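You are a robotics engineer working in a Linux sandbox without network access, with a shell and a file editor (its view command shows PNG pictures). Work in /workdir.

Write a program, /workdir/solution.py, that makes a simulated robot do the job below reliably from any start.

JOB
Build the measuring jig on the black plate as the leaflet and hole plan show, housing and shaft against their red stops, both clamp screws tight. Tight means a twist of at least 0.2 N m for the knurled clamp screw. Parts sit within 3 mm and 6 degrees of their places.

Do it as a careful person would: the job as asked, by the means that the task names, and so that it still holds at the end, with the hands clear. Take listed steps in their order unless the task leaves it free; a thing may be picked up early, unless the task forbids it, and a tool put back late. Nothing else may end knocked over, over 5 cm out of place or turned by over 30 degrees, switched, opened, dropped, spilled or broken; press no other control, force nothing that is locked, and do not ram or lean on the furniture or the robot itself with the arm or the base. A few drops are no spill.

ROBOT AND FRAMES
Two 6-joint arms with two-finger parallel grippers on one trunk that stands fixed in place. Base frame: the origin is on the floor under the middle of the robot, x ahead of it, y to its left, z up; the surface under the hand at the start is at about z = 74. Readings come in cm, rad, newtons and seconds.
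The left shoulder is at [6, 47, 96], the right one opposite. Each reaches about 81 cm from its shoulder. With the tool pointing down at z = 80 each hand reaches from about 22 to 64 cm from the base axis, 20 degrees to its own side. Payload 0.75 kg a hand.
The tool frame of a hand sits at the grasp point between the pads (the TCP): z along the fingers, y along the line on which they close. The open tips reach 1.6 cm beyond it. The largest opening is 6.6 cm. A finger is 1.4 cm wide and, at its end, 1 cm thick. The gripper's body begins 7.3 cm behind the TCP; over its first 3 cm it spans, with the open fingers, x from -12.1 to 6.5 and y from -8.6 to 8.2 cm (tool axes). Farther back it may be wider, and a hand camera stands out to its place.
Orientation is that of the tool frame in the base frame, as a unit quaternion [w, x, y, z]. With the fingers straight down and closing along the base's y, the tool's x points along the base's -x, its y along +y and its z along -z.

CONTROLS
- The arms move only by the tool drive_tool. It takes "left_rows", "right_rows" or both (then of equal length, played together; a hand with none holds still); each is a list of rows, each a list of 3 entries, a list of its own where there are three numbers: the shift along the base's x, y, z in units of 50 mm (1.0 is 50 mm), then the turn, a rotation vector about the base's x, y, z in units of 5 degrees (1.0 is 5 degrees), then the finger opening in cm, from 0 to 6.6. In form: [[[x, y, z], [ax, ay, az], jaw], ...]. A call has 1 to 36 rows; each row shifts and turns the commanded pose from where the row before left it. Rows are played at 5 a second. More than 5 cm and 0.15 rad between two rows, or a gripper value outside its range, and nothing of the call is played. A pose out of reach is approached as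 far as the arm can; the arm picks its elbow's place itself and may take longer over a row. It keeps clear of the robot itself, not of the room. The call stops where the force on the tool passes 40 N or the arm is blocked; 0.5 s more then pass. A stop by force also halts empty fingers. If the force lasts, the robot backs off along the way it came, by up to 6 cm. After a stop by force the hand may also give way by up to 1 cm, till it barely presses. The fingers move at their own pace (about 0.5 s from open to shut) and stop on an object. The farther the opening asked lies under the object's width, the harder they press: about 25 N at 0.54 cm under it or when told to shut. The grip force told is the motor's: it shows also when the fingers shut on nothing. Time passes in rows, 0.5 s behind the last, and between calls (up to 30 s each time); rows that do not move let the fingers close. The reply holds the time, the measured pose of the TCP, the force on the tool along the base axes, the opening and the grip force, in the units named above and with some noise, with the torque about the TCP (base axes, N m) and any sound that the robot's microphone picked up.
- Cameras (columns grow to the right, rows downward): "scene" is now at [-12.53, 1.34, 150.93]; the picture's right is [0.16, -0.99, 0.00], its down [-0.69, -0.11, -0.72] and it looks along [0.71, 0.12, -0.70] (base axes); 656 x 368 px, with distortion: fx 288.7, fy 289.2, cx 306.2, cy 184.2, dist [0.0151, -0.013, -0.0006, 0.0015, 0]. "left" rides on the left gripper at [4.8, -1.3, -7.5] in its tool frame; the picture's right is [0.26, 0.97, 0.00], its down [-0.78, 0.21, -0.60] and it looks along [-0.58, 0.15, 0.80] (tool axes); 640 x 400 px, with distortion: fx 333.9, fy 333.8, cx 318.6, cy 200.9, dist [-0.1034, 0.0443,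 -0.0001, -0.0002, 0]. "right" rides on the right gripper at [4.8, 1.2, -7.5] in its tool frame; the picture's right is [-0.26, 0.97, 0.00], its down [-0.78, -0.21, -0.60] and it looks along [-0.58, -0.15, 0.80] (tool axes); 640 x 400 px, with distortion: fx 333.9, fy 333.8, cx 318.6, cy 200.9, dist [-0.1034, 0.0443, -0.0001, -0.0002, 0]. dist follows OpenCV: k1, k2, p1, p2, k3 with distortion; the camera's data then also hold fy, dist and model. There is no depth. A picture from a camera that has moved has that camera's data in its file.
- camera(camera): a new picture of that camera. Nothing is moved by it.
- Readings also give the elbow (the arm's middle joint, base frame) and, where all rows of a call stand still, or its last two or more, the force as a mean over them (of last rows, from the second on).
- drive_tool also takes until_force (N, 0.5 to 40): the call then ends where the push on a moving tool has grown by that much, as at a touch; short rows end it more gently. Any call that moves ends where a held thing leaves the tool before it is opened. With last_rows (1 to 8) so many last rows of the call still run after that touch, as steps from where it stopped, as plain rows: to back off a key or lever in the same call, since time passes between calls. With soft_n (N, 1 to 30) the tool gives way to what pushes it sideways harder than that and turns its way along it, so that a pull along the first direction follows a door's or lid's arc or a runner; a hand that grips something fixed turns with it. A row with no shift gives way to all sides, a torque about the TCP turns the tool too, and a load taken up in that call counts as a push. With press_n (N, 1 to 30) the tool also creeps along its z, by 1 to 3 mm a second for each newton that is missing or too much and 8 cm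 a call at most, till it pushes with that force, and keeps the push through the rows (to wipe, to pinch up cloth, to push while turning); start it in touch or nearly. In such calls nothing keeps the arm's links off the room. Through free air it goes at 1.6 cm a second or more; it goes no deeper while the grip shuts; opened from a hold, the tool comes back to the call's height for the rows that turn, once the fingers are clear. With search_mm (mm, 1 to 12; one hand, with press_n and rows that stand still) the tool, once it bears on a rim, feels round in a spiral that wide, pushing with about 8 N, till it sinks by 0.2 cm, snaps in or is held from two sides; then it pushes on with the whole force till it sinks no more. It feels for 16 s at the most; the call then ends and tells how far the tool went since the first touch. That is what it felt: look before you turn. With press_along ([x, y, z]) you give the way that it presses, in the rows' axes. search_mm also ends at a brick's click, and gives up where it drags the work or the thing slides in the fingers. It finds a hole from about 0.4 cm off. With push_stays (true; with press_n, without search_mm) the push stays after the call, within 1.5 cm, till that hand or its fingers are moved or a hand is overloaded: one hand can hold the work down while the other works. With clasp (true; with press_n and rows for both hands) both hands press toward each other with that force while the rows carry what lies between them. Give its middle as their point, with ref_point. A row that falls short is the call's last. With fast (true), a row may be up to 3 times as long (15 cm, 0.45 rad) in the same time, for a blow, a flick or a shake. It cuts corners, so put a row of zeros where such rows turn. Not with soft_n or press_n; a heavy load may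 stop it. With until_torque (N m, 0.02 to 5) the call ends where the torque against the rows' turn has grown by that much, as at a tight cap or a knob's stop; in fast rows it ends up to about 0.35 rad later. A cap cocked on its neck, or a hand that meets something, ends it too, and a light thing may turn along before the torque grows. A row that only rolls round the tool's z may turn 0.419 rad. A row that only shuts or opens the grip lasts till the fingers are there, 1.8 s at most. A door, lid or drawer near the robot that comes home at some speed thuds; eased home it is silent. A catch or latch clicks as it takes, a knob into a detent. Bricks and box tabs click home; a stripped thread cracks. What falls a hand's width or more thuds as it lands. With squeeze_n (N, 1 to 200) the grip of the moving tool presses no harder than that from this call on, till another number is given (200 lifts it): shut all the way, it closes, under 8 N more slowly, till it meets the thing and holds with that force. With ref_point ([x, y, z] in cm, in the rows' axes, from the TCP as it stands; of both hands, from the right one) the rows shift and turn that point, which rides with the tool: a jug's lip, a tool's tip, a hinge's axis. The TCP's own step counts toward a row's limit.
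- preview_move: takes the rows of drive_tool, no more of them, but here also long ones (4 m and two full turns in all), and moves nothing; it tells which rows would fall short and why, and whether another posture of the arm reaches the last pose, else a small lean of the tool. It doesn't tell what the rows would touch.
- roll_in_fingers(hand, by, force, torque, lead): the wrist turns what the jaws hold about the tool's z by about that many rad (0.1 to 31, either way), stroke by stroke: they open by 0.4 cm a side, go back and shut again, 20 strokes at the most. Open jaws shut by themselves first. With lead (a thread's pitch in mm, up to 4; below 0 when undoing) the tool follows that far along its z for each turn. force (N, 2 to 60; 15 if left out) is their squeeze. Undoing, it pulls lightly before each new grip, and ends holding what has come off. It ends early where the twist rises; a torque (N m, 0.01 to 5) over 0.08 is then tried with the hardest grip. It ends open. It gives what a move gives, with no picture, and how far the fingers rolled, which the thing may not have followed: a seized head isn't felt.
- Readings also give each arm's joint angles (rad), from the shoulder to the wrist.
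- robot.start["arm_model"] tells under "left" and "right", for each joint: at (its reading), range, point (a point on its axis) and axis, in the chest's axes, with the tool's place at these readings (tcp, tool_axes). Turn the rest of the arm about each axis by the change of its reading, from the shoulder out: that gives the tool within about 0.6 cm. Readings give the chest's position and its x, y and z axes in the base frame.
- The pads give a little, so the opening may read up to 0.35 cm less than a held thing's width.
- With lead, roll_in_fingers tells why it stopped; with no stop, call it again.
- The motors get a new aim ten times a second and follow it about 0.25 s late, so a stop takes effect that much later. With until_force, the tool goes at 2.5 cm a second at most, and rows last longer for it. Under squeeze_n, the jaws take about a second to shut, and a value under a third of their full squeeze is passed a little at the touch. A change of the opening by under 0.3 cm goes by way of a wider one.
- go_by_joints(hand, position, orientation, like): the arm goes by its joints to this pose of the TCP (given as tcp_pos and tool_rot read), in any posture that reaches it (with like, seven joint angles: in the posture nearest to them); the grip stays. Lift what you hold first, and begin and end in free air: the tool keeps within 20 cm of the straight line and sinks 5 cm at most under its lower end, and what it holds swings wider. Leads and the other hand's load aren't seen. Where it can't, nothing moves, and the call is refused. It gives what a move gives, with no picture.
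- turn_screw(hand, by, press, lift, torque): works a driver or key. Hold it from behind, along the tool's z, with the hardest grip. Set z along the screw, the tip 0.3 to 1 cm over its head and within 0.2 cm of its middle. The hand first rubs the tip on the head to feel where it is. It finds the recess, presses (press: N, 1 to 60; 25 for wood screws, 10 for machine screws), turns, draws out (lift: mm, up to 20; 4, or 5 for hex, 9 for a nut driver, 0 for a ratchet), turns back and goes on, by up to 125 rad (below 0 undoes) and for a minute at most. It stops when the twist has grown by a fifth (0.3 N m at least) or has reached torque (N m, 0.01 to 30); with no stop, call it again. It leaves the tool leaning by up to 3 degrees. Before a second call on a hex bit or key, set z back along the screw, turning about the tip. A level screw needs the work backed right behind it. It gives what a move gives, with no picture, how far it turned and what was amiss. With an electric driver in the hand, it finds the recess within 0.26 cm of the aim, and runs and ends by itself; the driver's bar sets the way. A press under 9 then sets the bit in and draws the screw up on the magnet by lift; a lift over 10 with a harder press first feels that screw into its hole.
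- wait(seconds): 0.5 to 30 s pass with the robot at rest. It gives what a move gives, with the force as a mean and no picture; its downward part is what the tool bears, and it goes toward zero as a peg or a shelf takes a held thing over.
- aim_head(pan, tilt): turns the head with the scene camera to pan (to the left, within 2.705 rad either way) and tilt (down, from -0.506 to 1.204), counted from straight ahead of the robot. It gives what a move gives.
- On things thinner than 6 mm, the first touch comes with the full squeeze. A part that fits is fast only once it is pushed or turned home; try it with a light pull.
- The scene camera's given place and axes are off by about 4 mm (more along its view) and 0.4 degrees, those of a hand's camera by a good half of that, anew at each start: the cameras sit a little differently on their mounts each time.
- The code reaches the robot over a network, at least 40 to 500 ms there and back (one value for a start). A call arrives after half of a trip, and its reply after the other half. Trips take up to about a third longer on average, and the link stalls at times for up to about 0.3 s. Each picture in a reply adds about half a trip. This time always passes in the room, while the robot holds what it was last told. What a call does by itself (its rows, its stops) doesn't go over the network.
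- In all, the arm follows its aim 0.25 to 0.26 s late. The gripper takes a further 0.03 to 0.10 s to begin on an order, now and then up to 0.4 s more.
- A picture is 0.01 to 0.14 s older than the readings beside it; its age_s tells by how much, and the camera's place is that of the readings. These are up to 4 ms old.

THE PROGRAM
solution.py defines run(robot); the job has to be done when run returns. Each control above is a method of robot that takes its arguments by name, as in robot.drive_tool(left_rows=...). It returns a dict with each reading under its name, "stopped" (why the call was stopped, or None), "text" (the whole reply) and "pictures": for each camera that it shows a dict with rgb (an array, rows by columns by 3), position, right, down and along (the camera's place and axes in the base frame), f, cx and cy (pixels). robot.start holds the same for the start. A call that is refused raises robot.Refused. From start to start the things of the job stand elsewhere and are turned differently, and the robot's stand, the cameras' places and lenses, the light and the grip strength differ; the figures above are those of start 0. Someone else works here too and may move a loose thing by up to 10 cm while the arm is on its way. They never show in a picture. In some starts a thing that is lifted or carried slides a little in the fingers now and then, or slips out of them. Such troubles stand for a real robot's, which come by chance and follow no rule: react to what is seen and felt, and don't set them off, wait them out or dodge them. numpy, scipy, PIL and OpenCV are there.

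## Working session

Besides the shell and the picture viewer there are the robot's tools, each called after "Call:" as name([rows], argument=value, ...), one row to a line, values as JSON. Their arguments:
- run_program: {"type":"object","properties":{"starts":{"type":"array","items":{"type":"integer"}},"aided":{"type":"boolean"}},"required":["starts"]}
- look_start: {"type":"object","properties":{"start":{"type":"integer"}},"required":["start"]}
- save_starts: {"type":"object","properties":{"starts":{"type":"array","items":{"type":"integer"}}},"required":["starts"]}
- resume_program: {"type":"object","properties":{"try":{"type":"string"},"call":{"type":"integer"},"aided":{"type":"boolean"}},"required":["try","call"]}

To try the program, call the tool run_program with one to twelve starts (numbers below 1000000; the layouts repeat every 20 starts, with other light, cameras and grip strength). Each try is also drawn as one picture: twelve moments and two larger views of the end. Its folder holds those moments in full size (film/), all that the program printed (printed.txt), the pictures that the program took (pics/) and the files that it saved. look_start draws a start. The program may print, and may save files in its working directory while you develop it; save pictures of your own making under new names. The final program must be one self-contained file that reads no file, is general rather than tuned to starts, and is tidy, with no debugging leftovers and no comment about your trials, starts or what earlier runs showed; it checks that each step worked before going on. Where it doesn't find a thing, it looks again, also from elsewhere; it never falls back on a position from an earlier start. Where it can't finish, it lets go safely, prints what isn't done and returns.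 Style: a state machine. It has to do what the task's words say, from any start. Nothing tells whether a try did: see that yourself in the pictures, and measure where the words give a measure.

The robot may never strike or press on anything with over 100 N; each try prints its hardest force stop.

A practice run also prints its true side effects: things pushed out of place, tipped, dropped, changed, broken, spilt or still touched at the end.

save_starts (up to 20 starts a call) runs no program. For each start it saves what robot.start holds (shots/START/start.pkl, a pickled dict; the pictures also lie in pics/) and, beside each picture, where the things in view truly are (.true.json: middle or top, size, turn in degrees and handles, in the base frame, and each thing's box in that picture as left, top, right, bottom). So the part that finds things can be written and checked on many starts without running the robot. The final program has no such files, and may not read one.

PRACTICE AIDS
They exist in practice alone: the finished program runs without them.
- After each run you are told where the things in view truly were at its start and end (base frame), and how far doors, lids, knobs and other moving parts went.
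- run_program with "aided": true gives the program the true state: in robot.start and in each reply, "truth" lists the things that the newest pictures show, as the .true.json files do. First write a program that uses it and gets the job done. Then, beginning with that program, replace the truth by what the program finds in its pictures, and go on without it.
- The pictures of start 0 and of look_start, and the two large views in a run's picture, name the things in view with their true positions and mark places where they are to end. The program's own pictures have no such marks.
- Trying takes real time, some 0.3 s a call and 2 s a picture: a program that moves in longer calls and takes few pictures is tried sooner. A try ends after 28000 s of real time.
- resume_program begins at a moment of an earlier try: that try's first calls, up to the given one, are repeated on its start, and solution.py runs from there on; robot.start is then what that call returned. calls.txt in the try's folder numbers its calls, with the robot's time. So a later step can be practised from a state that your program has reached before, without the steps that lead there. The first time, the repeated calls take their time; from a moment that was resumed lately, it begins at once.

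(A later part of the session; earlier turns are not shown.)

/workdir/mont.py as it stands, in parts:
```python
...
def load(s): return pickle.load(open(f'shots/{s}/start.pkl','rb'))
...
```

View /workdir/runs/003_start0/film.png

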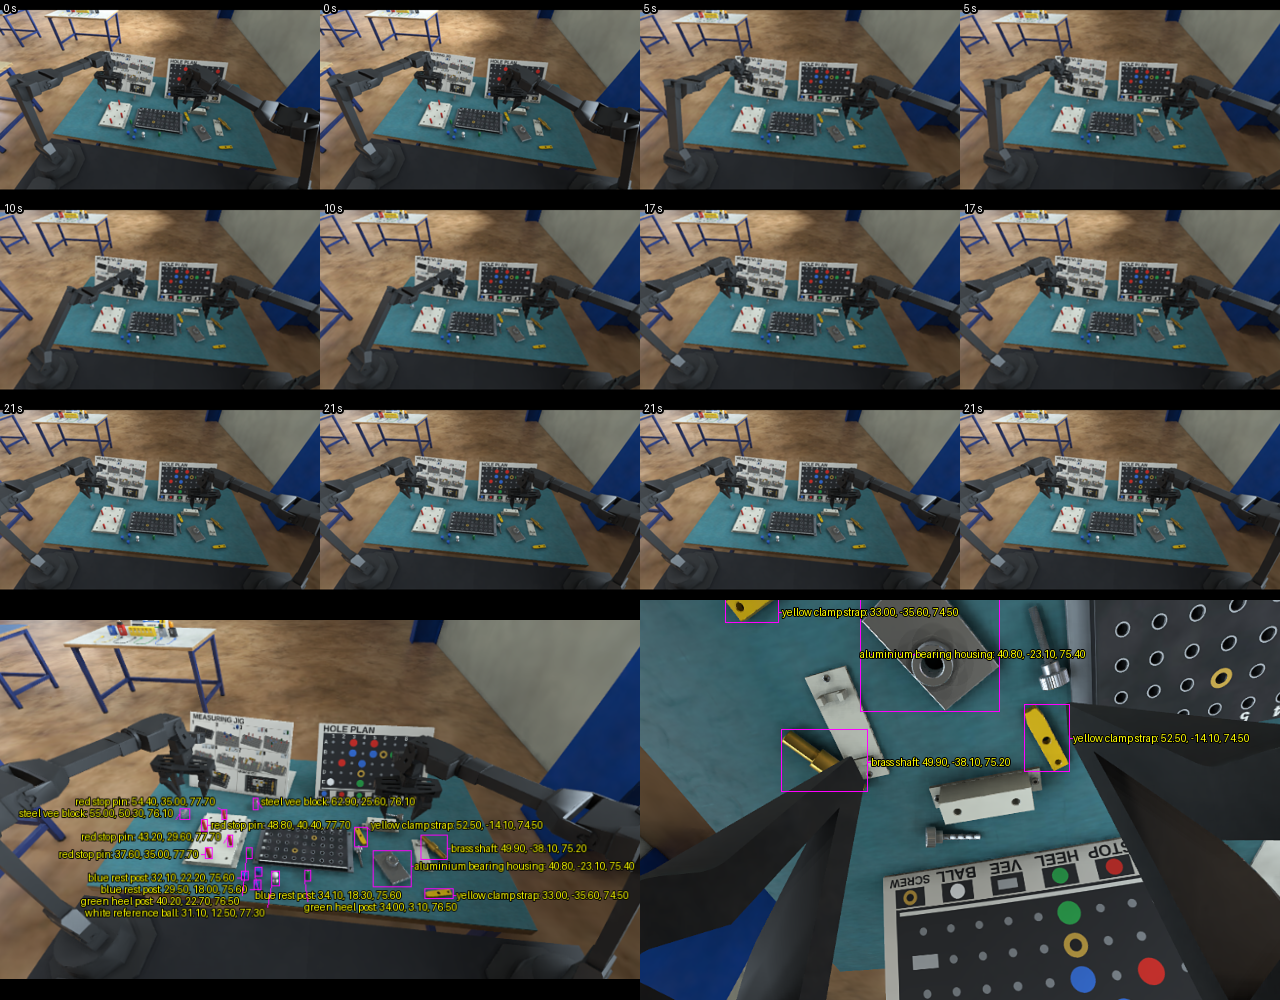

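```bash
cd /workdir; python3 - <<'E'
import cv2,numpy as np
f=['005_left','007_left','009_left','012_left','014_left','016_left']
ims=[cv2.resize(cv2.imread(f'runs/003_start0/pics/{n}.png')[::-1,::-1],None,fx=1.5,fy=1.5,interpolation=cv2.INTER_CUBIC) for n in f]
cv2.imwrite('v/a.png',np.vstack([np.hstack(ims[i:i+2]) for i in (0,2,4)]))
im=cv2.imread('runs/003_start0/pics/020_right.png')[::-1,::-1]
cv2.imwrite('v/b.png',cv2.resize(im,None,fx=1.5,fy=1.5,interpolation=cv2.INTER_CUBIC))
E
```

```text
(no output)
```

View /workdir/v/a.png

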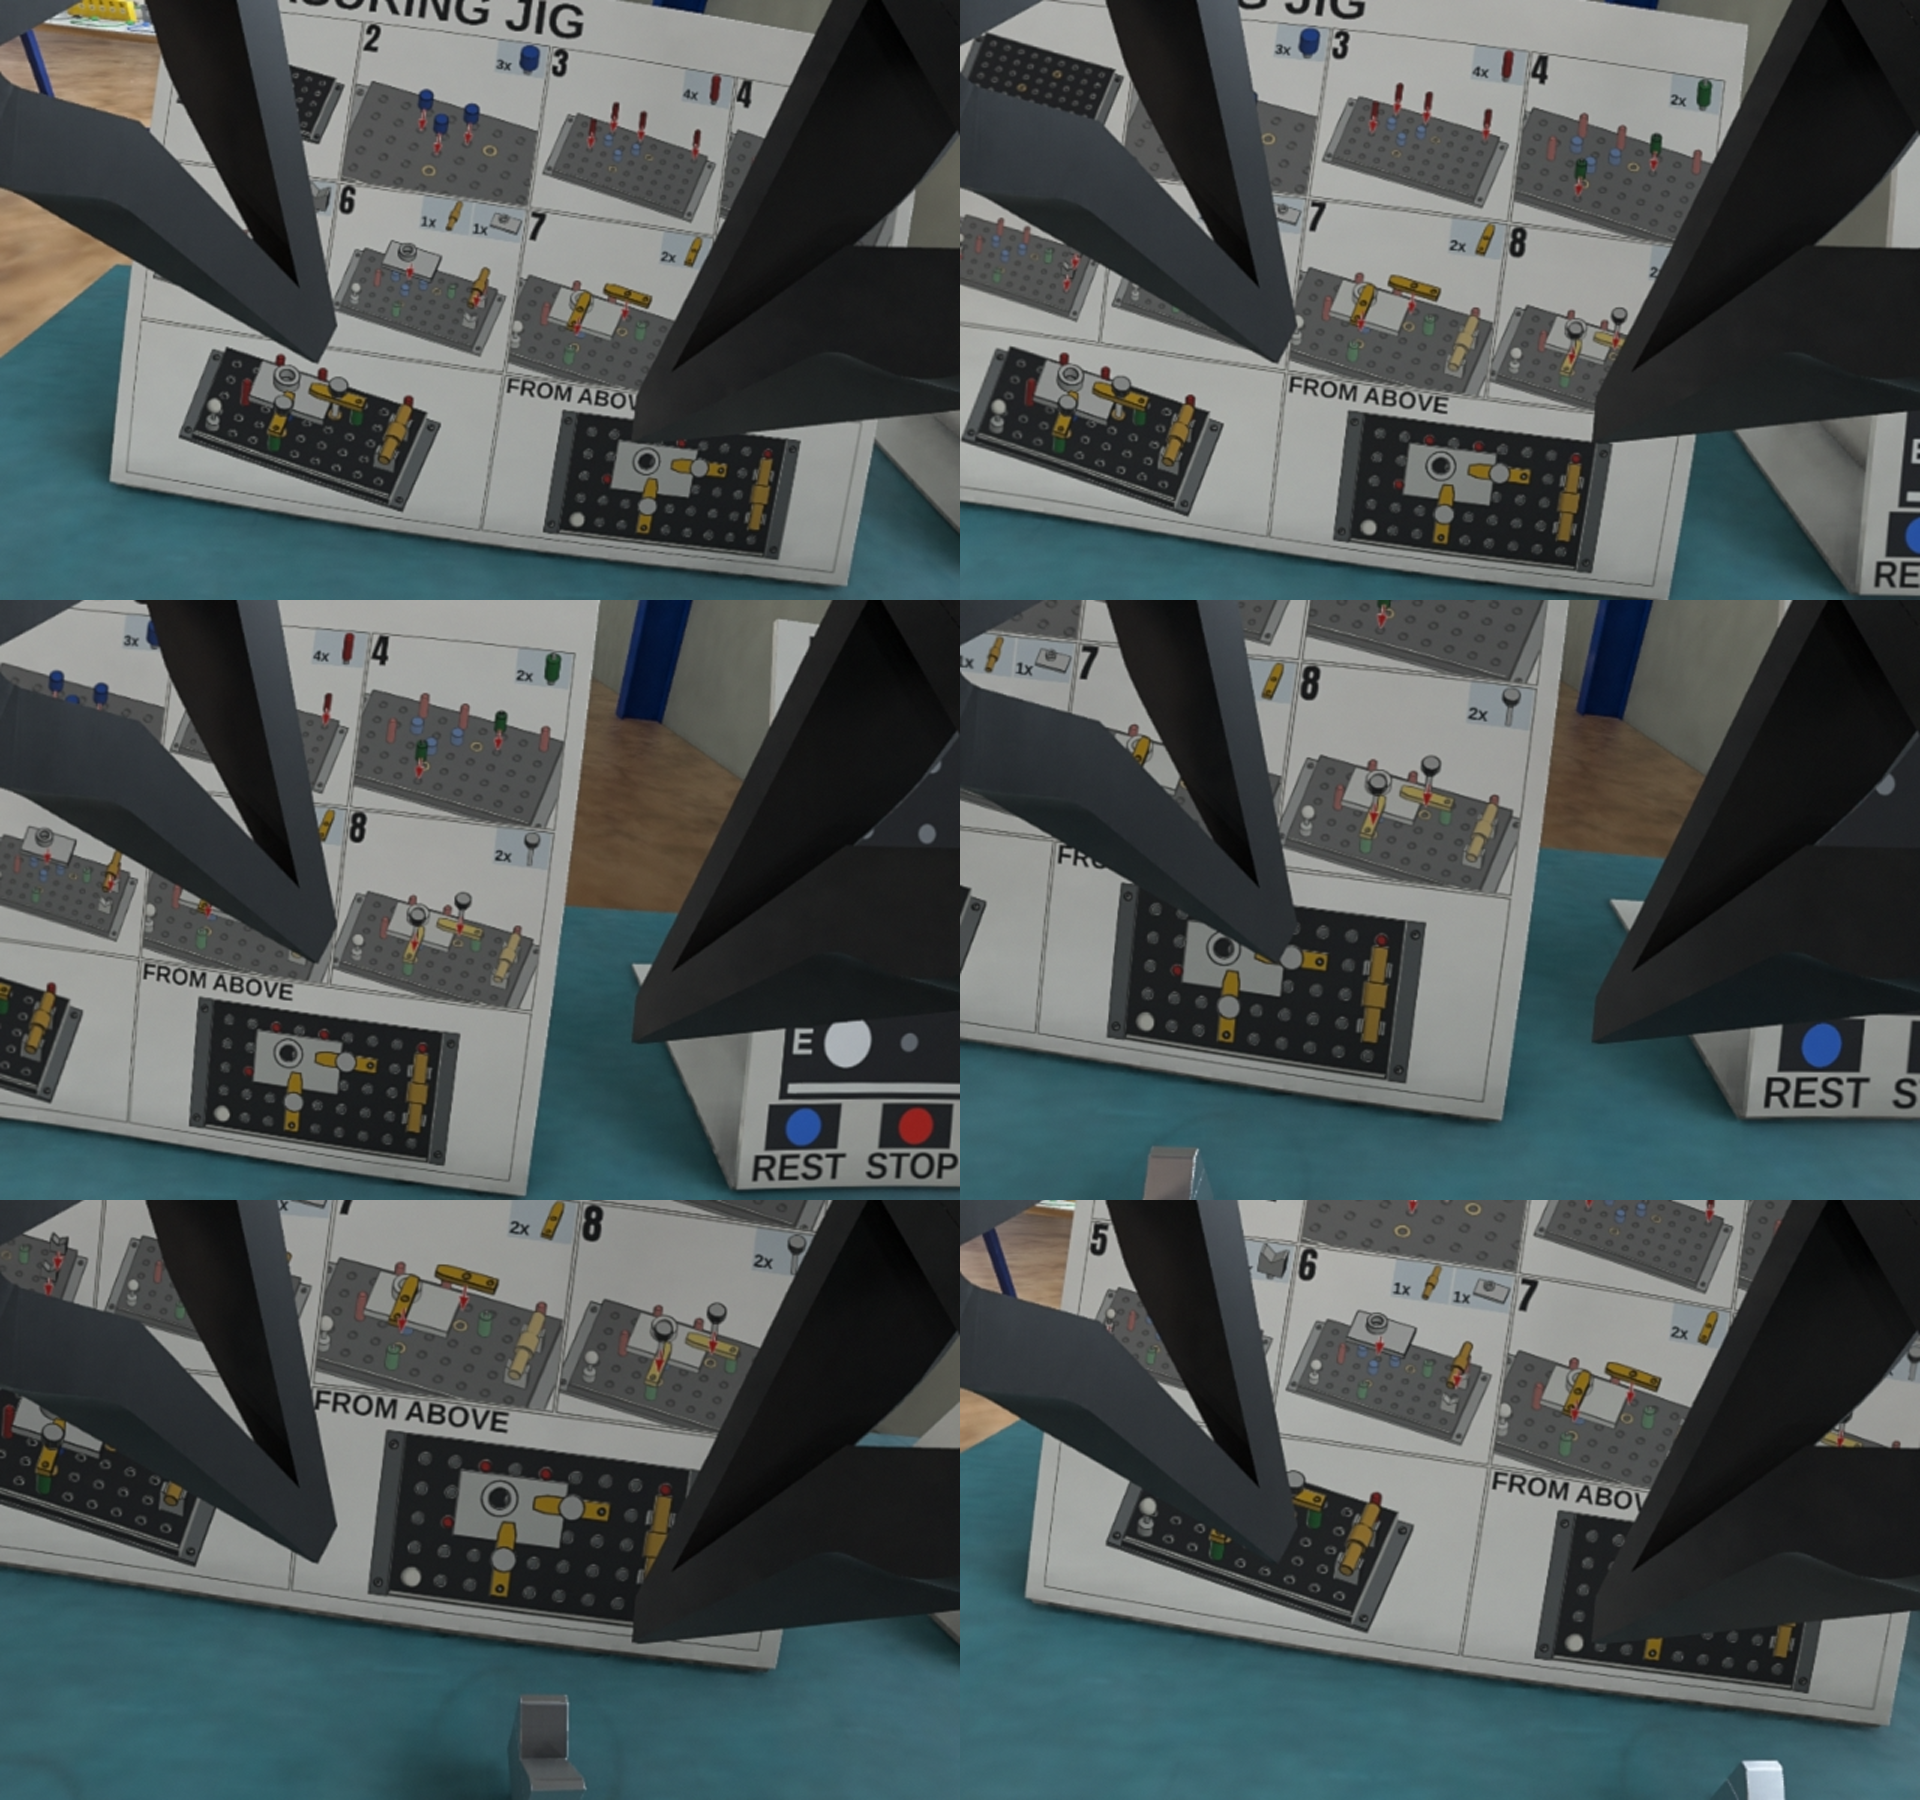

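View /workdir/v/b.png

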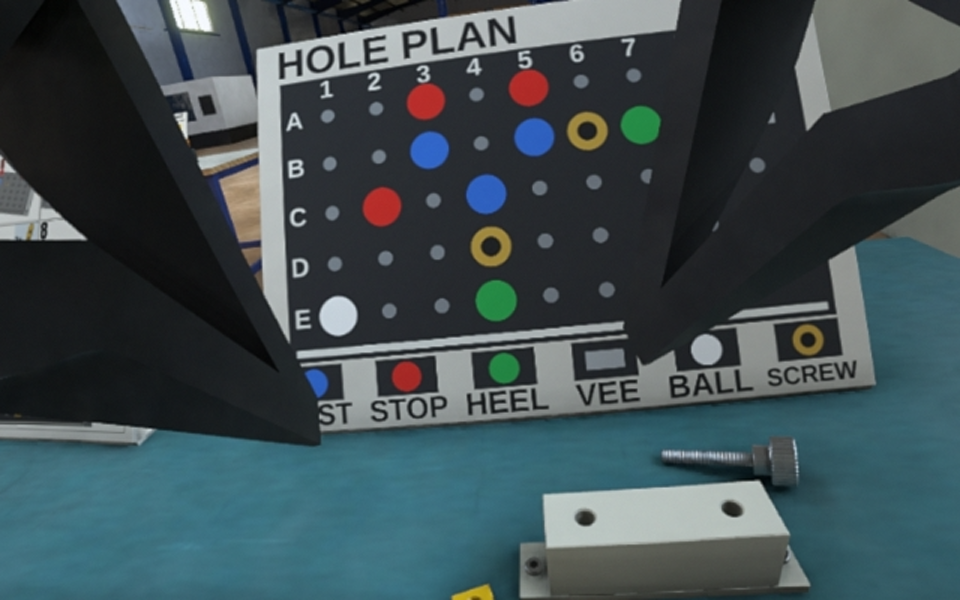

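```bash
cd /workdir
cat > solution.py <<'E'
import numpy as np, pickle, time
from scipy.spatial.transform import Rotation as Rot
def q2R(q): return Rot.from_quat([q[1],q[2],q[3],q[0]]).as_matrix()
DOWN=np.diag([-1.,1,-1])
Rx=lambda a: Rot.from_euler('x',a,degrees=True).as_matrix()
Ry=lambda a: Rot.from_euler('y',a,degrees=True).as_matrix()
Rz=lambda a: Rot.from_euler('z',a,degrees=True).as_matrix()
def run(robot):
    T0=time.time(); print('wall',T0)
    S={'r':robot.start}; LOG=[]
    cmd={h:[np.array(robot.start[h+'_tcp_pos']),DOWN.copy()] for h in ('left','right')}
    def log(kind,h,r,**k):
        LOG.append(dict(kind=kind,h=h,r={a:b for a,b in r.items() if a not in('text','truth')},cmd={a:(b[0].copy(),b[1].copy()) for a,b in cmd.items()},wall=time.time()-T0,**k))
    log('start',None,robot.start)
    def move(h,p,R,jaw=6.6,still=0,step=3):
        p0,R0=cmd[h]
        d=np.array(p)-p0; rv=Rot.from_matrix(R@R0.T).as_rotvec()
        n=int(max(1,np.ceil(np.linalg.norm(d)/step),np.ceil(np.linalg.norm(rv)/0.12)))
        row=[(d/n/5).tolist(),(np.degrees(rv)/n/5).tolist(),jaw]
        r=robot.drive_tool(**{h+'_rows':[row]*n+[[[0,0,0],[0,0,0],jaw]]*still}); S['r']=r
        cmd[h]=[np.array(p,float),R]
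        log('move',h,r)
        if r['stopped']: print(r['stopped'])
    def wait(h,t):
        r=robot.wait(seconds=t); S['r']=r; log('wait',h,r)
    def pic(h):
        r=robot.camera(camera=h); log('pic',h,r,state={a:b for a,b in S['r'].items() if a not in('text','truth')})
    pin=[t for t in robot.start['truth'] if 'stop' in t['name']][0]['centre']
    c=np.array([pin[0]+7.4,pin[1]-30,0])
    move('right',[35,-35,100],DOWN)
    for h,sg in(('left',1),('right',-1)):
        for dx,dy,z,yaw,tilt in [(-6,0,92,0,0),(-6,0,86,0,0),(-6,7,86,-30,0),(-4,-7,86,-50,0),(0,4,88,30,10),(-2,0,92,0,25),(-6,0,88,0,-15),(0,3,90,-80,0),(0,0,92,-60,30)]:
            move(h,c+[dx,sg*dy,z],Rz(sg*yaw)@Ry(tilt)@DOWN); wait(h,1.0); pic(h)
        p=c+[-6,0,88]
        move(h,p,DOWN); wait(h,1); wait(h,1); wait(h,3); wait(h,6)
        if h=='left':
          for ax in range(3):
            e=np.eye(3)[ax]
            for k in [1,2,3,4,5,6,5,4,3,2,1,0,-1,-2,-3,-4,-2,0]:
                move(h,p+e*k*0.4,DOWN)
                if k in(6,-4): pic(h)
        move(h,[35,sg*35,100],DOWN)
    pickle.dump(LOG,open('log.pkl','wb'))
    print('wall',time.time(),time.time()-T0)
E
```

```text
(no output)
```

Call:
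run_program(starts=[0,20,40,15], aided=true)

```text
start 0: the program ran to its end; ended at 162 s after 127 calls; force stops 0; side effects: none; picture: runs/004_start0/film.png
truly, at the start (base frame, cm): blue rest post middle [29.5, 18.0, 75.6], turned -150.0 degrees; blue rest post middle [34.1, 18.3, 75.6], turned 170.0 degrees; blue rest post middle [32.1, 22.2, 75.6], turned 133.0 degrees; red stop pin middle [37.6, 35.0, 77.7], turned -90.0 degrees; red stop pin middle [43.2, 29.6, 77.7], turned -82.0 degrees; red stop pin middle [48.8, 40.4, 77.7], turned -74.0 degrees; red stop pin middle [54.4, 35.0, 77.7], turned -66.0 degrees; green heel post middle [34.0, 3.1, 76.5], turned -118.0 degrees; green heel post middle [40.2, 22.7, 76.5], turned 110.0 degrees; steel vee block middle [55.0, 50.3, 76.1], turned 138.0 degrees; steel vee block middle [62.9, 25.6, 76.1], turned -178.0 degrees; white reference ball middle [31.1, 12.5, 77.3], turned -119.0 degrees; aluminium bearing housing middle [40.8, -23.1, 75.4], turned -153.0 degrees; brass shaft middle [49.9, -38.1, 75.2], turned -57.0 degrees; yellow clamp strap middle [33.0, -35.6, 74.5], turned -77.0 degrees; yellow clamp strap middle [52.5, -14.1, 74.5], turned 19.0 degrees
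truly, at the end (base frame, cm): blue rest post middle [29.5, 18.0, 75.6], turned -150.0 degrees; blue rest post middle [34.1, 18.3, 75.6], turned 170.0 degrees; blue rest post middle [32.1, 22.2, 75.6], turned 133.0 degrees; red stop pin middle [37.6, 35.0, 77.7], turned -90.0 degrees; red stop pin middle [43.2, 29.6, 77.7], turned -82.0 degrees; red stop pin middle [48.8, 40.4, 77.7], turned -74.0 degrees; red stop pin middle [54.4, 35.0, 77.7], turned -66.0 degrees; green heel post middle [34.0, 3.1, 76.5], turned -118.0 degrees; green heel post middle [40.2, 22.7, 76.5], turned 110.0 degrees; steel vee block middle [62.9, 25.6, 76.1], turned -178.0 degrees; white reference ball middle [31.1, 12.5, 77.3], turned -119.0 degrees; aluminium bearing housing middle [40.8, -23.1, 75.4], turned -153.0 degrees; brass shaft middle [49.9, -38.1, 75.2], turned -57.0 degrees; yellow clamp strap middle [33.0, -35.6, 74.5], turned -77.0 degrees; yellow clamp strap middle [52.5, -14.1, 74.5], turned 19.0 degrees; knurled clamp screw middle [43.4, -13.4, 74.9], turned 137.0 degrees
wall 1797841464.2296686
wall 1797841688.3713331 224.1416654586792

start 20: the program ran to its end; ended at 182 s after 127 calls; force stops 0; side effects: none; picture: runs/004_start20/film.png
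truly, at the start (base frame, cm): blue rest post middle [29.5, 18.0, 75.6], turned -149.0 degrees; blue rest post middle [34.1, 18.3, 75.6], turned 170.0 degrees; blue rest post middle [32.1, 22.2, 75.6], turned 133.0 degrees; red stop pin middle [37.6, 35.0, 77.7], turned -90.0 degrees; red stop pin middle [43.2, 29.6, 77.7], turned -82.0 degrees; red stop pin middle [48.8, 40.4, 77.7], turned -74.0 degrees; red stop pin middle [54.4, 35.0, 77.7], turned -66.0 degrees; green heel post middle [34.0, 3.1, 76.5], turned -118.0 degrees; green heel post middle [40.2, 22.7, 76.5], turned 110.0 degrees; steel vee block middle [55.0, 50.4, 76.1], turned 138.0 degrees; steel vee block middle [62.9, 25.6, 76.1], turned -178.0 degrees; white reference ball middle [31.1, 12.5, 77.3], turned -119.0 degrees; aluminium bearing housing middle [40.8, -23.0, 75.4], turned -153.0 degrees; brass shaft middle [49.9, -38.1, 75.2], turned -57.0 degrees; yellow clamp strap middle [33.0, -35.6, 74.5], turned -77.0 degrees; yellow clamp strap middle [52.5, -14.1, 74.5], turned 19.0 degrees
truly, at the end (base frame, cm): blue rest post middle [29.5, 18.0, 75.6], turned -149.0 degrees; blue rest post middle [34.1, 18.3, 75.6], turned 170.0 degrees; blue rest post middle [32.1, 22.2, 75.6], turned 133.0 degrees; red stop pin middle [37.6, 35.0, 77.7], turned -90.0 degrees; red stop pin middle [43.2, 29.6, 77.7], turned -82.0 degrees; red stop pin middle [48.8, 40.4, 77.7], turned -74.0 degrees; red stop pin middle [54.4, 35.0, 77.7], turned -66.0 degrees; green heel post middle [34.0, 3.1, 76.5], turned -118.0 degrees; green heel post middle [40.2, 22.7, 76.5], turned 110.0 degrees; steel vee block middle [55.0, 50.4, 76.1], turned 138.0 degrees; steel vee block middle [62.9, 25.6, 76.1],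 turned -178.0 degrees; white reference ball middle [31.1, 12.5, 77.3], turned -119.0 degrees; aluminium bearing housing middle [40.8, -23.0, 75.4], turned -153.0 degrees; brass shaft middle [49.9, -38.1, 75.2], turned -57.0 degrees; yellow clamp strap middle [33.0, -35.6, 74.5], turned -77.0 degrees; yellow clamp strap middle [52.5, -14.1, 74.5], turned 19.0 degrees
wall 1797841465.27898
wall 1797841705.8790495 240.6000702381134

start 40: the program ran to its end; ended at 162 s after 127 calls; force stops 0; side effects: none; picture: runs/004_start40/film.png
truly, at the start (base frame, cm): blue rest post middle [29.5, 18.0, 75.6], turned -150.0 degrees; blue rest post middle [34.1, 18.3, 75.6], turned 170.0 degrees; blue rest post middle [32.1, 22.2, 75.6], turned 133.0 degrees; red stop pin middle [37.6, 35.0, 77.7], turned -90.0 degrees; red stop pin middle [43.2, 29.6, 77.7], turned -82.0 degrees; red stop pin middle [48.8, 40.4, 77.7], turned -74.0 degrees; red stop pin middle [54.4, 35.0, 77.7], turned -66.0 degrees; green heel post middle [34.0, 3.1, 76.5], turned -118.0 degrees; green heel post middle [40.2, 22.7, 76.5], turned 110.0 degrees; steel vee block middle [55.0, 50.3, 76.1], turned 138.0 degrees; steel vee block middle [62.9, 25.6, 76.1], turned -178.0 degrees; white reference ball middle [31.1, 12.5, 77.3], turned -119.0 degrees; aluminium bearing housing middle [40.8, -23.1, 75.4], turned -153.0 degrees; brass shaft middle [49.9, -38.1, 75.2], turned -57.0 degrees; yellow clamp strap middle [33.0, -35.6, 74.5], turned -77.0 degrees; yellow clamp strap middle [52.5, -14.1, 74.5], turned 19.0 degrees
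truly, at the end (base frame, cm): blue rest post middle [29.5, 18.0, 75.6], turned -150.0 degrees; blue rest post middle [34.1, 18.3, 75.6], turned 170.0 degrees; blue rest post middle [32.1, 22.2, 75.6], turned 133.0 degrees; red stop pin middle [37.6, 35.0, 77.7], turned -90.0 degrees; red stop pin middle [43.2, 29.6, 77.7], turned -82.0 degrees; red stop pin middle [48.8, 40.4, 77.7], turned -74.0 degrees; red stop pin middle [54.4, 35.0, 77.7], turned -66.0 degrees; green heel post middle [34.0, 3.1, 76.5], turned -118.0 degrees; green heel post middle [40.2, 22.7, 76.5], turned 110.0 degrees; steel vee block middle [62.9, 25.6, 76.1], turned -178.0 degrees; white reference ball middle [31.1, 12.5, 77.3], turned -119.0 degrees; aluminium bearing housing middle [40.8, -23.1, 75.4], turned -153.0 degrees; brass shaft middle [49.9, -38.1, 75.2], turned -57.0 degrees; yellow clamp strap middle [33.0, -35.6, 74.5], turned -77.0 degrees; yellow clamp strap middle [52.5, -14.1, 74.5], turned 19.0 degrees; knurled clamp screw middle [43.4, -13.4, 74.9], turned 137.0 degrees
wall 1797841465.6670108
wall 1797841690.9549704 225.2879602909088

start 15: the program ran to its end; ended at 197 s after 127 calls; force stops 0; side effects: none; picture: runs/004_start15/film.png
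truly, at the start (base frame, cm): blue rest post middle [32.9, 24.9, 75.6], turned 112.0 degrees; blue rest post middle [27.7, 14.0, 75.6], turned -23.0 degrees; blue rest post middle [32.0, 2.6, 75.6], turned -1.0 degrees; red stop pin middle [37.6, 35.0, 77.7], turned -90.0 degrees; red stop pin middle [43.2, 29.6, 77.7], turned -82.0 degrees; red stop pin middle [48.8, 40.4, 77.7], turned -74.0 degrees; red stop pin middle [54.4, 35.0, 77.7], turned -66.0 degrees; green heel post middle [28.7, 17.8, 76.5], turned -77.0 degrees; green heel post middle [61.3, 32.9, 76.5], turned -118.0 degrees; steel vee block middle [31.2, 47.0, 76.1], turned -85.0 degrees; steel vee block middle [46.1, 49.3, 76.1], turned 103.0 degrees; white reference ball middle [29.9, 51.6, 77.3], turned -138.0 degrees; aluminium bearing housing middle [36.3, -20.4, 75.4], turned 32.0 degrees; brass shaft middle [47.4, -39.2, 75.2], turned -13.0 degrees; yellow clamp strap middle [48.3, -25.2, 74.5], turned -7.0 degrees; yellow clamp strap middle [64.0, -34.0, 74.5], turned 5.0 degrees
truly, at the end (base frame, cm): blue rest post middle [32.9, 24.9, 75.6], turned 112.0 degrees; blue rest post middle [27.7, 14.0, 75.6], turned -23.0 degrees; blue rest post middle [32.0, 2.6, 75.6], turned -1.0 degrees; red stop pin middle [37.6, 35.0, 77.7], turned -90.0 degrees; red stop pin middle [43.2, 29.6, 77.7], turned -82.0 degrees; red stop pin middle [48.8, 40.4, 77.7], turned -74.0 degrees; red stop pin middle [54.4, 35.0, 77.7], turned -66.0 degrees; green heel post middle [28.7, 17.8, 76.5], turned -77.0 degrees; green heel post middle [61.3, 32.9, 76.5], turned -118.0 degrees; steel vee block middle [31.2, 47.0, 76.1], turned -85.0 degrees; steel vee block middle [46.1, 49.3, 76.1], turned 103.0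 degrees; white reference ball middle [29.9, 51.6, 77.3], turned -138.0 degrees; aluminium bearing housing middle [36.3, -20.4, 75.4], turned 32.0 degrees; brass shaft middle [47.4, -39.2, 75.2], turned -13.0 degrees; yellow clamp strap middle [48.3, -25.2, 74.5], turned -7.0 degrees; yellow clamp strap middle [64.0, -34.0, 74.5], turned 5.0 degrees
wall 1797841465.0712616
wall 1797841720.5027435 255.43148231506348
```

```bash
cd /workdir; ls runs; tail -n 3 runs/00[4-9]*/printed.txt
```

```text
002_start1
003_start0
004_start0
004_start15
004_start20
004_start40
==> runs/004_start0/printed.txt <==
wall 1797841464.2296686
wall 1797841688.3713331 224.1416654586792

==> runs/004_start15/printed.txt <==
wall 1797841465.0712616
wall 1797841720.5027435 255.43148231506348

==> runs/004_start20/printed.txt <==
wall 1797841465.27898
wall 1797841705.8790495 240.6000702381134

==> runs/004_start40/printed.txt <==
wall 1797841465.6670108
wall 1797841690.9549704 225.2879602909088
```

```bash
cd /workdir; cat > kin.py <<'E'
import numpy as np, pickle
from scipy.spatial.transform import Rotation as Rot
np.set_printoptions(precision=3,suppress=True,linewidth=200)
def q2R(q): return Rot.from_quat([q[1],q[2],q[3],q[0]]).as_matrix()
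def rv2R(v): return Rot.from_rotvec(v).as_matrix()
def R2rv(R): return Rot.from_matrix(R).as_rotvec()
IDX=[0,1,3,4,5,6]
class Arm:
    def __init__(s,start,h):
        m=start['arm_model'][h]; c=np.array(start['chest position'])
        s.at=np.array(m['at'])[IDX]; s.pt=np.array(m['point'])[IDX]+c
        s.ax=np.array(m['axis'])[IDX]; s.ax/=np.linalg.norm(s.ax,axis=1)[:,None]
        s.p0=np.array(m['tcp'])+c; s.R0=Rot.from_matrix(np.array(m['tool_axes']).T).as_matrix()
    def fk(s,q,jac=False):
        R=np.eye(3); t=np.zeros(3); A=[];P=[]
        for i in range(6):
            A.append(R@s.ax[i]); P.append(R@s.pt[i]+t)
            Ri=rv2R(s.ax[i]*(q[i]-s.at[i])); t=t+R@(s.pt[i]-Ri@s.pt[i]); R=R@Ri
        p=R@s.p0+t; Rt=R@s.R0
        if not jac: return p,Rt
        A=np.array(A);P=np.array(P)
        return p,Rt,np.vstack([np.cross(A,p-P).T,A.T]),P
    def ik(s,p,R,q):
        q=np.array(q,float)
        for _ in range(30):
            pp,RR,J,_=s.fk(q,True); e=np.r_[p-pp,R2rv(R@RR.T)]
            d=np.linalg.solve(J,e); q+=d*min(1,0.3/max(1e-9,abs(d).max()))
            if abs(d).max()<1e-7: break
        return q
E
python3 - <<'E'
from kin import *
L=pickle.load(open('runs/004_start0/log.pkl','rb'))
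st=L[0]['r']; A={h:Arm(st,h) for h in('left','right')}
for e in L[1:95]:
    if e['kind']=='pic': continue
    h=e['h']; r=e['r']; q=np.array(r[h+'_joint angles'])[IDX]
    p,R=A[h].fk(q); pm=np.array(r[h+'_tcp_pos']); Rm=q2R(r[h+'_tool_rot'])
    qc=A[h].ik(*e['cmd'][h],q); qm=A[h].ik(pm,Rm,q)
    print(e['kind'][0],h[0],'%.1f'%r['clock'],'fk%.2f'%np.linalg.norm(p-pm),np.round(e['cmd'][h][0],1),np.round(pm-e['cmd'][h][0],2),np.round((qm-qc)*1000).astype(int),r[h+'_ft_force'])
E
```

```text
m r 2.7 fk0.03 [ 35. -35. 100.] [0.24 0.33 0.32] [  5  24 -36   3  35   2] [7.3, 2.6, 2.7]
m l 5.3 fk0.08 [39.  5. 92.] [0.09 0.29 0.32] [-5 -2 -8  1 18 -7] [-7.3, 9.1, -2.2]
w l 7.0 fk0.02 [39.  5. 92.] [0.12 0.16 0.33] [ -3   3 -16  -1  20  -5] [-7.2, 10.1, -2.3]
m l 8.3 fk0.08 [39.  5. 86.] [0.12 0.13 0.73] [ -3  -8 -11  -1  20  -4] [1.8, -1.7, 2.0]
w l 9.9 fk0.04 [39.  5. 86.] [0.08 0.17 0.6 ] [-3 -6 -9 -1 20 -5] [0.5, -1.2, 1.5]
m l 11.8 fk0.01 [39. 12. 86.] [-0.33  0.3  -1.14] [ 1 27 -5  0 16  4] [7.5, -8.1, -1.4]
w l 13.5 fk0.03 [39. 12. 86.] [-0.34  0.35 -1.12] [ 1 24 -1 -1 13  3] [7.0, -7.3, -1.8]
m l 15.5 fk0.09 [41. -2. 86.] [0.03 0.83 0.13] [-11 -32  57   7 -20   4] [-5.1, 6.2, 0.2]
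w l 17.2 fk0.08 [41. -2. 86.] [-0.03  0.83 -0.01] [-10 -18  35   8  -7   5] [-3.4, 5.2, 1.1]
m l 20.5 fk0.08 [45.  9. 88.] [-0.58  0.79 -1.91] [  1  14  39 -14  -8  -1] [10.8, -10.4, -1.9]
w l 22.1 fk0.05 [45.  9. 88.] [-0.59  0.81 -1.9 ] [  0  12  42 -11 -10  -1] [10.9, -9.5, -1.6]
m l 24.0 fk0.05 [43.  5. 92.] [ 0.47  2.27 -1.77] [-25   9   0 -25 -83 171] [-5.1, 4.0, -0.3]
w l 25.7 fk0.11 [43.  5. 92.] [ 0.54  2.16 -1.56] [-24  -1  11 -27 -92 167] [-1.3, 1.2, 1.2]
m l 27.9 fk0.11 [39.  5. 88.] [ 0.45  2.29 -2.8 ] [ -15  -42  193  -91 -196  250] [5.5, -7.8, -3.7]
w l 29.6 fk0.04 [39.  5. 88.] [ 0.38  2.47 -2.91] [ -14  -46  205  -98 -204  253] [4.9, -8.5, -2.1]
m l 32.9 fk0.03 [45.  8. 90.] [ 0.24  2.05 -1.35] [ -68  -77  190  106 -144   96] [-8.2, 7.5, -0.9]
w l 34.5 fk0.06 [45.  8. 90.] [ 0.27  2.03 -1.33] [ -68  -75  187  106 -142   93] [-8.1, 6.3, -0.7]
m l 36.3 fk0.04 [45.  5. 92.] [ 0.59  3.5  -2.12] [ -80  -31    8   89 -277  -32] [-4.6, 6.6, 0.4]
w l 37.9 fk0.04 [45.  5. 92.] [ 0.51  3.56 -2.36] [ -79   -7  -32   87 -252  -32] [-2.8, 3.2, 1.1]
m l 41.0 fk0.04 [39.  5. 88.] [ 0.26  3.87 -3.65] [  47 -169  474 -330 -475  243] [6.1, -8.4, -1.8]
w l 42.6 fk0.03 [39.  5. 88.] [ 0.25  3.87 -3.62] [  47 -170  474 -330 -474  243] [3.7, -6.4, -3.3]
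w l 44.3 fk0.10 [39.  5. 88.] [ 0.25  3.89 -3.6 ] [  47 -172  478 -331 -479  242] [3.3, -5.1, -2.0]
w l 48.0 fk0.06 [39.  5. 88.] [ 0.22  3.88 -3.54] [  47 -174  478 -331 -477  242] [3.7, -3.9, -2.7]
w l 54.7 fk0.04 [39.  5. 88.] [ 0.21  3.83 -3.41] [  48 -177  479 -331 -480  243] [2.6, -3.9, -2.5]
m l 55.5 fk0.06 [39.4  5.  88. ] [-0.04  3.87 -3.37] [  50 -186  495 -329 -487  244] [-2.0, 3.0, -2.2]
m l 56.4 fk0.08 [39.8  5.  88. ] [-0.01  3.72 -2.99] [  51 -197  502 -327 -495  242] [-3.6, 4.5, -1.1]
m l 57.4 fk0.06 [40.2  5.  88. ] [ 0.06  3.68 -2.63] [  49 -209  510 -324 -502  236] [-5.6, 6.0, -0.2]
m l 58.3 fk0.03 [40.6  5.  88. ] [ 0.02  3.7  -2.36] [  48 -220  522 -321 -509  233] [-5.8, 6.0, 0.7]
m l 59.1 fk0.02 [41.  5. 88.] [ 0.02  3.66 -2.21] [  47 -228  532 -317 -517  231] [-7.1, 7.7, -0.3]
m l 60.0 fk0.02 [41.4  5.  88. ] [ 0.11  3.63 -2.25] [  45 -229  536 -315 -521  226] [-6.2, 7.0, 0.7]
m l 61.1 fk0.06 [41.  5. 88.] [ 0.53  3.62 -2.33] [  39 -215  512 -312 -510  219] [0.0, -0.6, 1.3]
m l 62.0 fk0.07 [40.6  5.  88. ] [ 0.5   3.69 -2.7 ] [  39 -202  500 -315 -499  224] [3.3, -4.0, 0.5]
m l 62.8 fk0.04 [40.2  5.  88. ] [ 0.44  3.81 -3.11] [  40 -191  496 -318 -496  227] [4.2, -5.1, -0.3]
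m l 63.7 fk0.05 [39.8  5.  88. ] [ 0.36  3.86 -3.47] [  42 -181  489 -322 -490  231] [4.3, -5.8, -1.3]
m l 64.5 fk0.06 [39.4  5.  88. ] [ 0.38  3.85 -3.73] [  43 -170  478 -326 -483  236] [7.0, -8.5, -2.7]
m l 65.4 fk0.10 [39.  5. 88.] [ 0.39  3.88 -3.83] [  43 -164  470 -327 -477  238] [6.1, -8.0, -1.6]
m l 66.2 fk0.09 [38.6  5.  88. ] [ 0.41  3.89 -3.79] [  45 -161  465 -332 -472  244] [6.2, -8.1, -2.1]
m l 67.3 fk0.05 [38.2  5.  88. ] [ 0.36  3.91 -3.73] [  47 -161  461 -335 -467  248] [4.8, -8.9, -1.6]
m l 68.1 fk0.09 [37.8  5.  88. ] [ 0.29  3.89 -3.67] [  49 -159  456 -338 -460  253] [6.6, -7.7, -2.4]
m l 69.0 fk0.05 [37.4  5.  88. ] [ 0.36  3.89 -3.62] [  49 -156  448 -340 -454  255] [6.0, -7.9, -1.9]
m l 70.1 fk0.06 [38.2  5.  88. ] [-0.06  3.9  -3.39] [  54 -177  477 -338 -472  257] [-2.7, 3.0, -1.6]
m l 71.0 fk0.07 [39.  5. 88.] [ 0.01  3.73 -2.76] [  52 -197  492 -332 -488  250] [-4.1, 5.3, -0.9]
m l 71.8 fk0.06 [39.   5.4 88. ] [ 0.17  3.56 -2.8 ] [  51 -185  472 -333 -479  252] [4.4, -5.8, -0.1]
m l 72.7 fk0.10 [39.   5.8 88. ] [ 0.16  3.65 -3.21] [  50 -173  465 -335 -476  252] [4.7, -8.0, -1.0]
m l 73.6 fk0.03 [39.   6.2 88. ] [ 0.13  3.64 -3.56] [  51 -159  452 -334 -467  255] [5.3, -8.1, -2.3]
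m l 74.5 fk0.05 [39.   6.6 88. ] [ 0.07  3.68 -3.56] [  50 -159  450 -332 -468  256] [6.0, -8.2, -1.7]
m l 75.3 fk0.04 [39.  7. 88.] [ 0.15  3.71 -3.64] [  48 -154  445 -333 -469  257] [5.3, -7.2, -2.8]
m l 76.2 fk0.02 [39.   7.4 88. ] [ 0.1   3.65 -3.62] [  49 -151  439 -334 -467  260] [5.5, -8.3, -2.8]
m l 77.3 fk0.06 [39.  7. 88.] [ 0.11  4.1  -3.58] [  43 -164  461 -334 -476  254] [-1.0, 2.2, -2.6]
m l 78.1 fk0.04 [39.   6.6 88. ] [ 0.3   3.93 -3.01] [  43 -175  460 -334 -474  250] [-1.8, 4.0, -1.4]
m l 79.0 fk0.05 [39.   6.2 88. ] [ 0.28  3.96 -2.72] [  43 -189  474 -333 -483  248] [-3.5, 5.5, -0.4]
m l 79.8 fk0.06 [39.   5.8 88. ] [ 0.36  3.79 -2.23] [  45 -198  473 -334 -478  246] [-5.1, 6.8, -0.6]
m l 80.7 fk0.04 [39.   5.4 88. ] [ 0.42  3.87 -2.17] [  43 -203  480 -332 -480  241] [-4.7, 7.5, 0.1]
m l 81.6 fk0.04 [39.  5. 88.] [ 0.43  3.89 -2.19] [  44 -207  490 -333 -487  243] [-4.8, 6.7, 0.9]
m l 82.4 fk0.03 [39.   4.6 88. ] [ 0.42  3.85 -2.22] [  45 -209  495 -334 -487  240] [-3.7, 7.2, 0.6]
m l 83.3 fk0.04 [39.   4.2 88. ] [ 0.44  3.78 -2.2 ] [  46 -211  499 -332 -488  237] [-4.5, 7.4, 0.4]
m l 84.2 fk0.06 [39.   3.8 88. ] [ 0.31  3.82 -2.27] [  48 -216  512 -330 -493  236] [-5.3, 7.6, 0.6]
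m l 85.0 fk0.05 [39.   3.4 88. ] [ 0.4   3.78 -2.27] [  48 -219  518 -331 -497  234] [-4.5, 8.1, 0.5]
m l 86.1 fk0.06 [39.   4.2 88. ] [ 0.25  3.44 -2.85] [  53 -190  485 -330 -482  241] [3.1, -5.9, 0.3]
m l 87.0 fk0.04 [39.  5. 88.] [ 0.21  3.65 -3.83] [  50 -163  469 -330 -478  246] [5.9, -9.1, -1.9]
m l 87.8 fk0.06 [39.   5.  88.4] [ 0.25  3.66 -3.89] [  49 -167  478 -331 -488  246] [4.3, -6.6, -3.5]
m l 88.7 fk0.04 [39.   5.  88.8] [ 0.18  3.83 -4.05] [  48 -170  487 -326 -490  238] [2.0, -2.2, -4.0]
m l 89.6 fk0.05 [39.   5.  89.2] [ 0.11  3.89 -4.13] [  49 -172  491 -324 -487  236] [0.3, -0.4, -4.8]
m l 90.5 fk0.06 [39.   5.  89.6] [ 0.08  3.94 -4.2 ] [  48 -175  496 -320 -488  229] [-0.5, -0.5, -5.1]
m l 91.3 fk0.05 [39.  5. 90.] [ 0.07  3.95 -4.17] [  48 -179  501 -318 -489  225] [-0.6, -0.6, -4.5]
m l 92.2 fk0.02 [39.   5.  90.4] [ 0.06  4.   -4.09] [  48 -185  506 -315 -489  222] [0.5, 0.6, -4.6]
m l 93.2 fk0.08 [39.  5. 90.] [ 0.09  3.92 -3.62] [  48 -190  501 -316 -485  223] [1.8, -2.0, -2.2]
m l 94.1 fk0.05 [39.   5.  89.6] [ 0.19  3.75 -3.2 ] [  49 -192  490 -318 -480  226] [1.7, -4.4, -0.3]
m l 95.0 fk0.02 [39.   5.  89.2] [ 0.28  3.6  -2.78] [  49 -195  483 -321 -479  230] [4.1, -5.2, 1.2]
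m l 95.8 fk0.03 [39.   5.  88.8] [ 0.29  3.6  -2.52] [  49 -198  482 -323 -479  233] [3.4, -4.2, 1.5]
m l 96.7 fk0.05 [39.   5.  88.4] [ 0.37  3.5  -2.14] [  49 -202  477 -327 -478  239] [1.7, -1.6, 2.9]
m l 97.6 fk0.01 [39.  5. 88.] [ 0.42  3.44 -1.85] [  49 -205  475 -331 -479  246] [0.8, -2.2, 3.2]
m l 98.4 fk0.04 [39.   5.  87.6] [ 0.42  3.44 -1.85] [  49 -203  472 -333 -478  248] [0.9, -1.7, 2.5]
m l 99.3 fk0.01 [39.   5.  87.2] [ 0.42  3.44 -1.89] [  49 -198  467 -334 -474  250] [0.5, -1.5, 3.0]
m l 100.2 fk0.07 [39.   5.  86.8] [ 0.41  3.41 -1.88] [  49 -197  466 -339 -477  258] [-0.1, -1.1, 2.7]
m l 101.0 fk0.06 [39.   5.  86.4] [ 0.45  3.4  -1.9 ] [  49 -193  462 -343 -476  264] [0.6, -1.3, 3.3]
m l 102.1 fk0.01 [39.   5.  87.2] [ 0.34  3.61 -2.76] [  49 -184  474 -340 -485  260] [0.9, 0.0, -0.6]
m l 103.0 fk0.05 [39.  5. 88.] [ 0.1   3.89 -3.63] [  49 -176  487 -333 -487  247] [-1.3, 2.7, -4.0]
m l 105.8 fk0.01 [ 35.  35. 100.] [ 0.52  3.2  -2.35] [ -59 -198  310  -84 -435  -15] [5.9, -2.7, 0.5]
```

```bash
cd /workdir; python3 - <<'E'
from kin import *
import cv2
L=pickle.load(open('runs/004_start0/log.pkl','rb'))
P=[e['r']['pictures'][e['h']]['rgb'] for e in L if e['kind']=='pic']
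print(len(P))
ims=[P[i][::-1,::-1,::-1] for i in (0,1,3,5,8,15,16,18,22)]
cv2.imwrite('v/a.png',np.vstack([np.hstack(ims[i:i+3]) for i in (0,3,6)]))
E
```

```text
24
```

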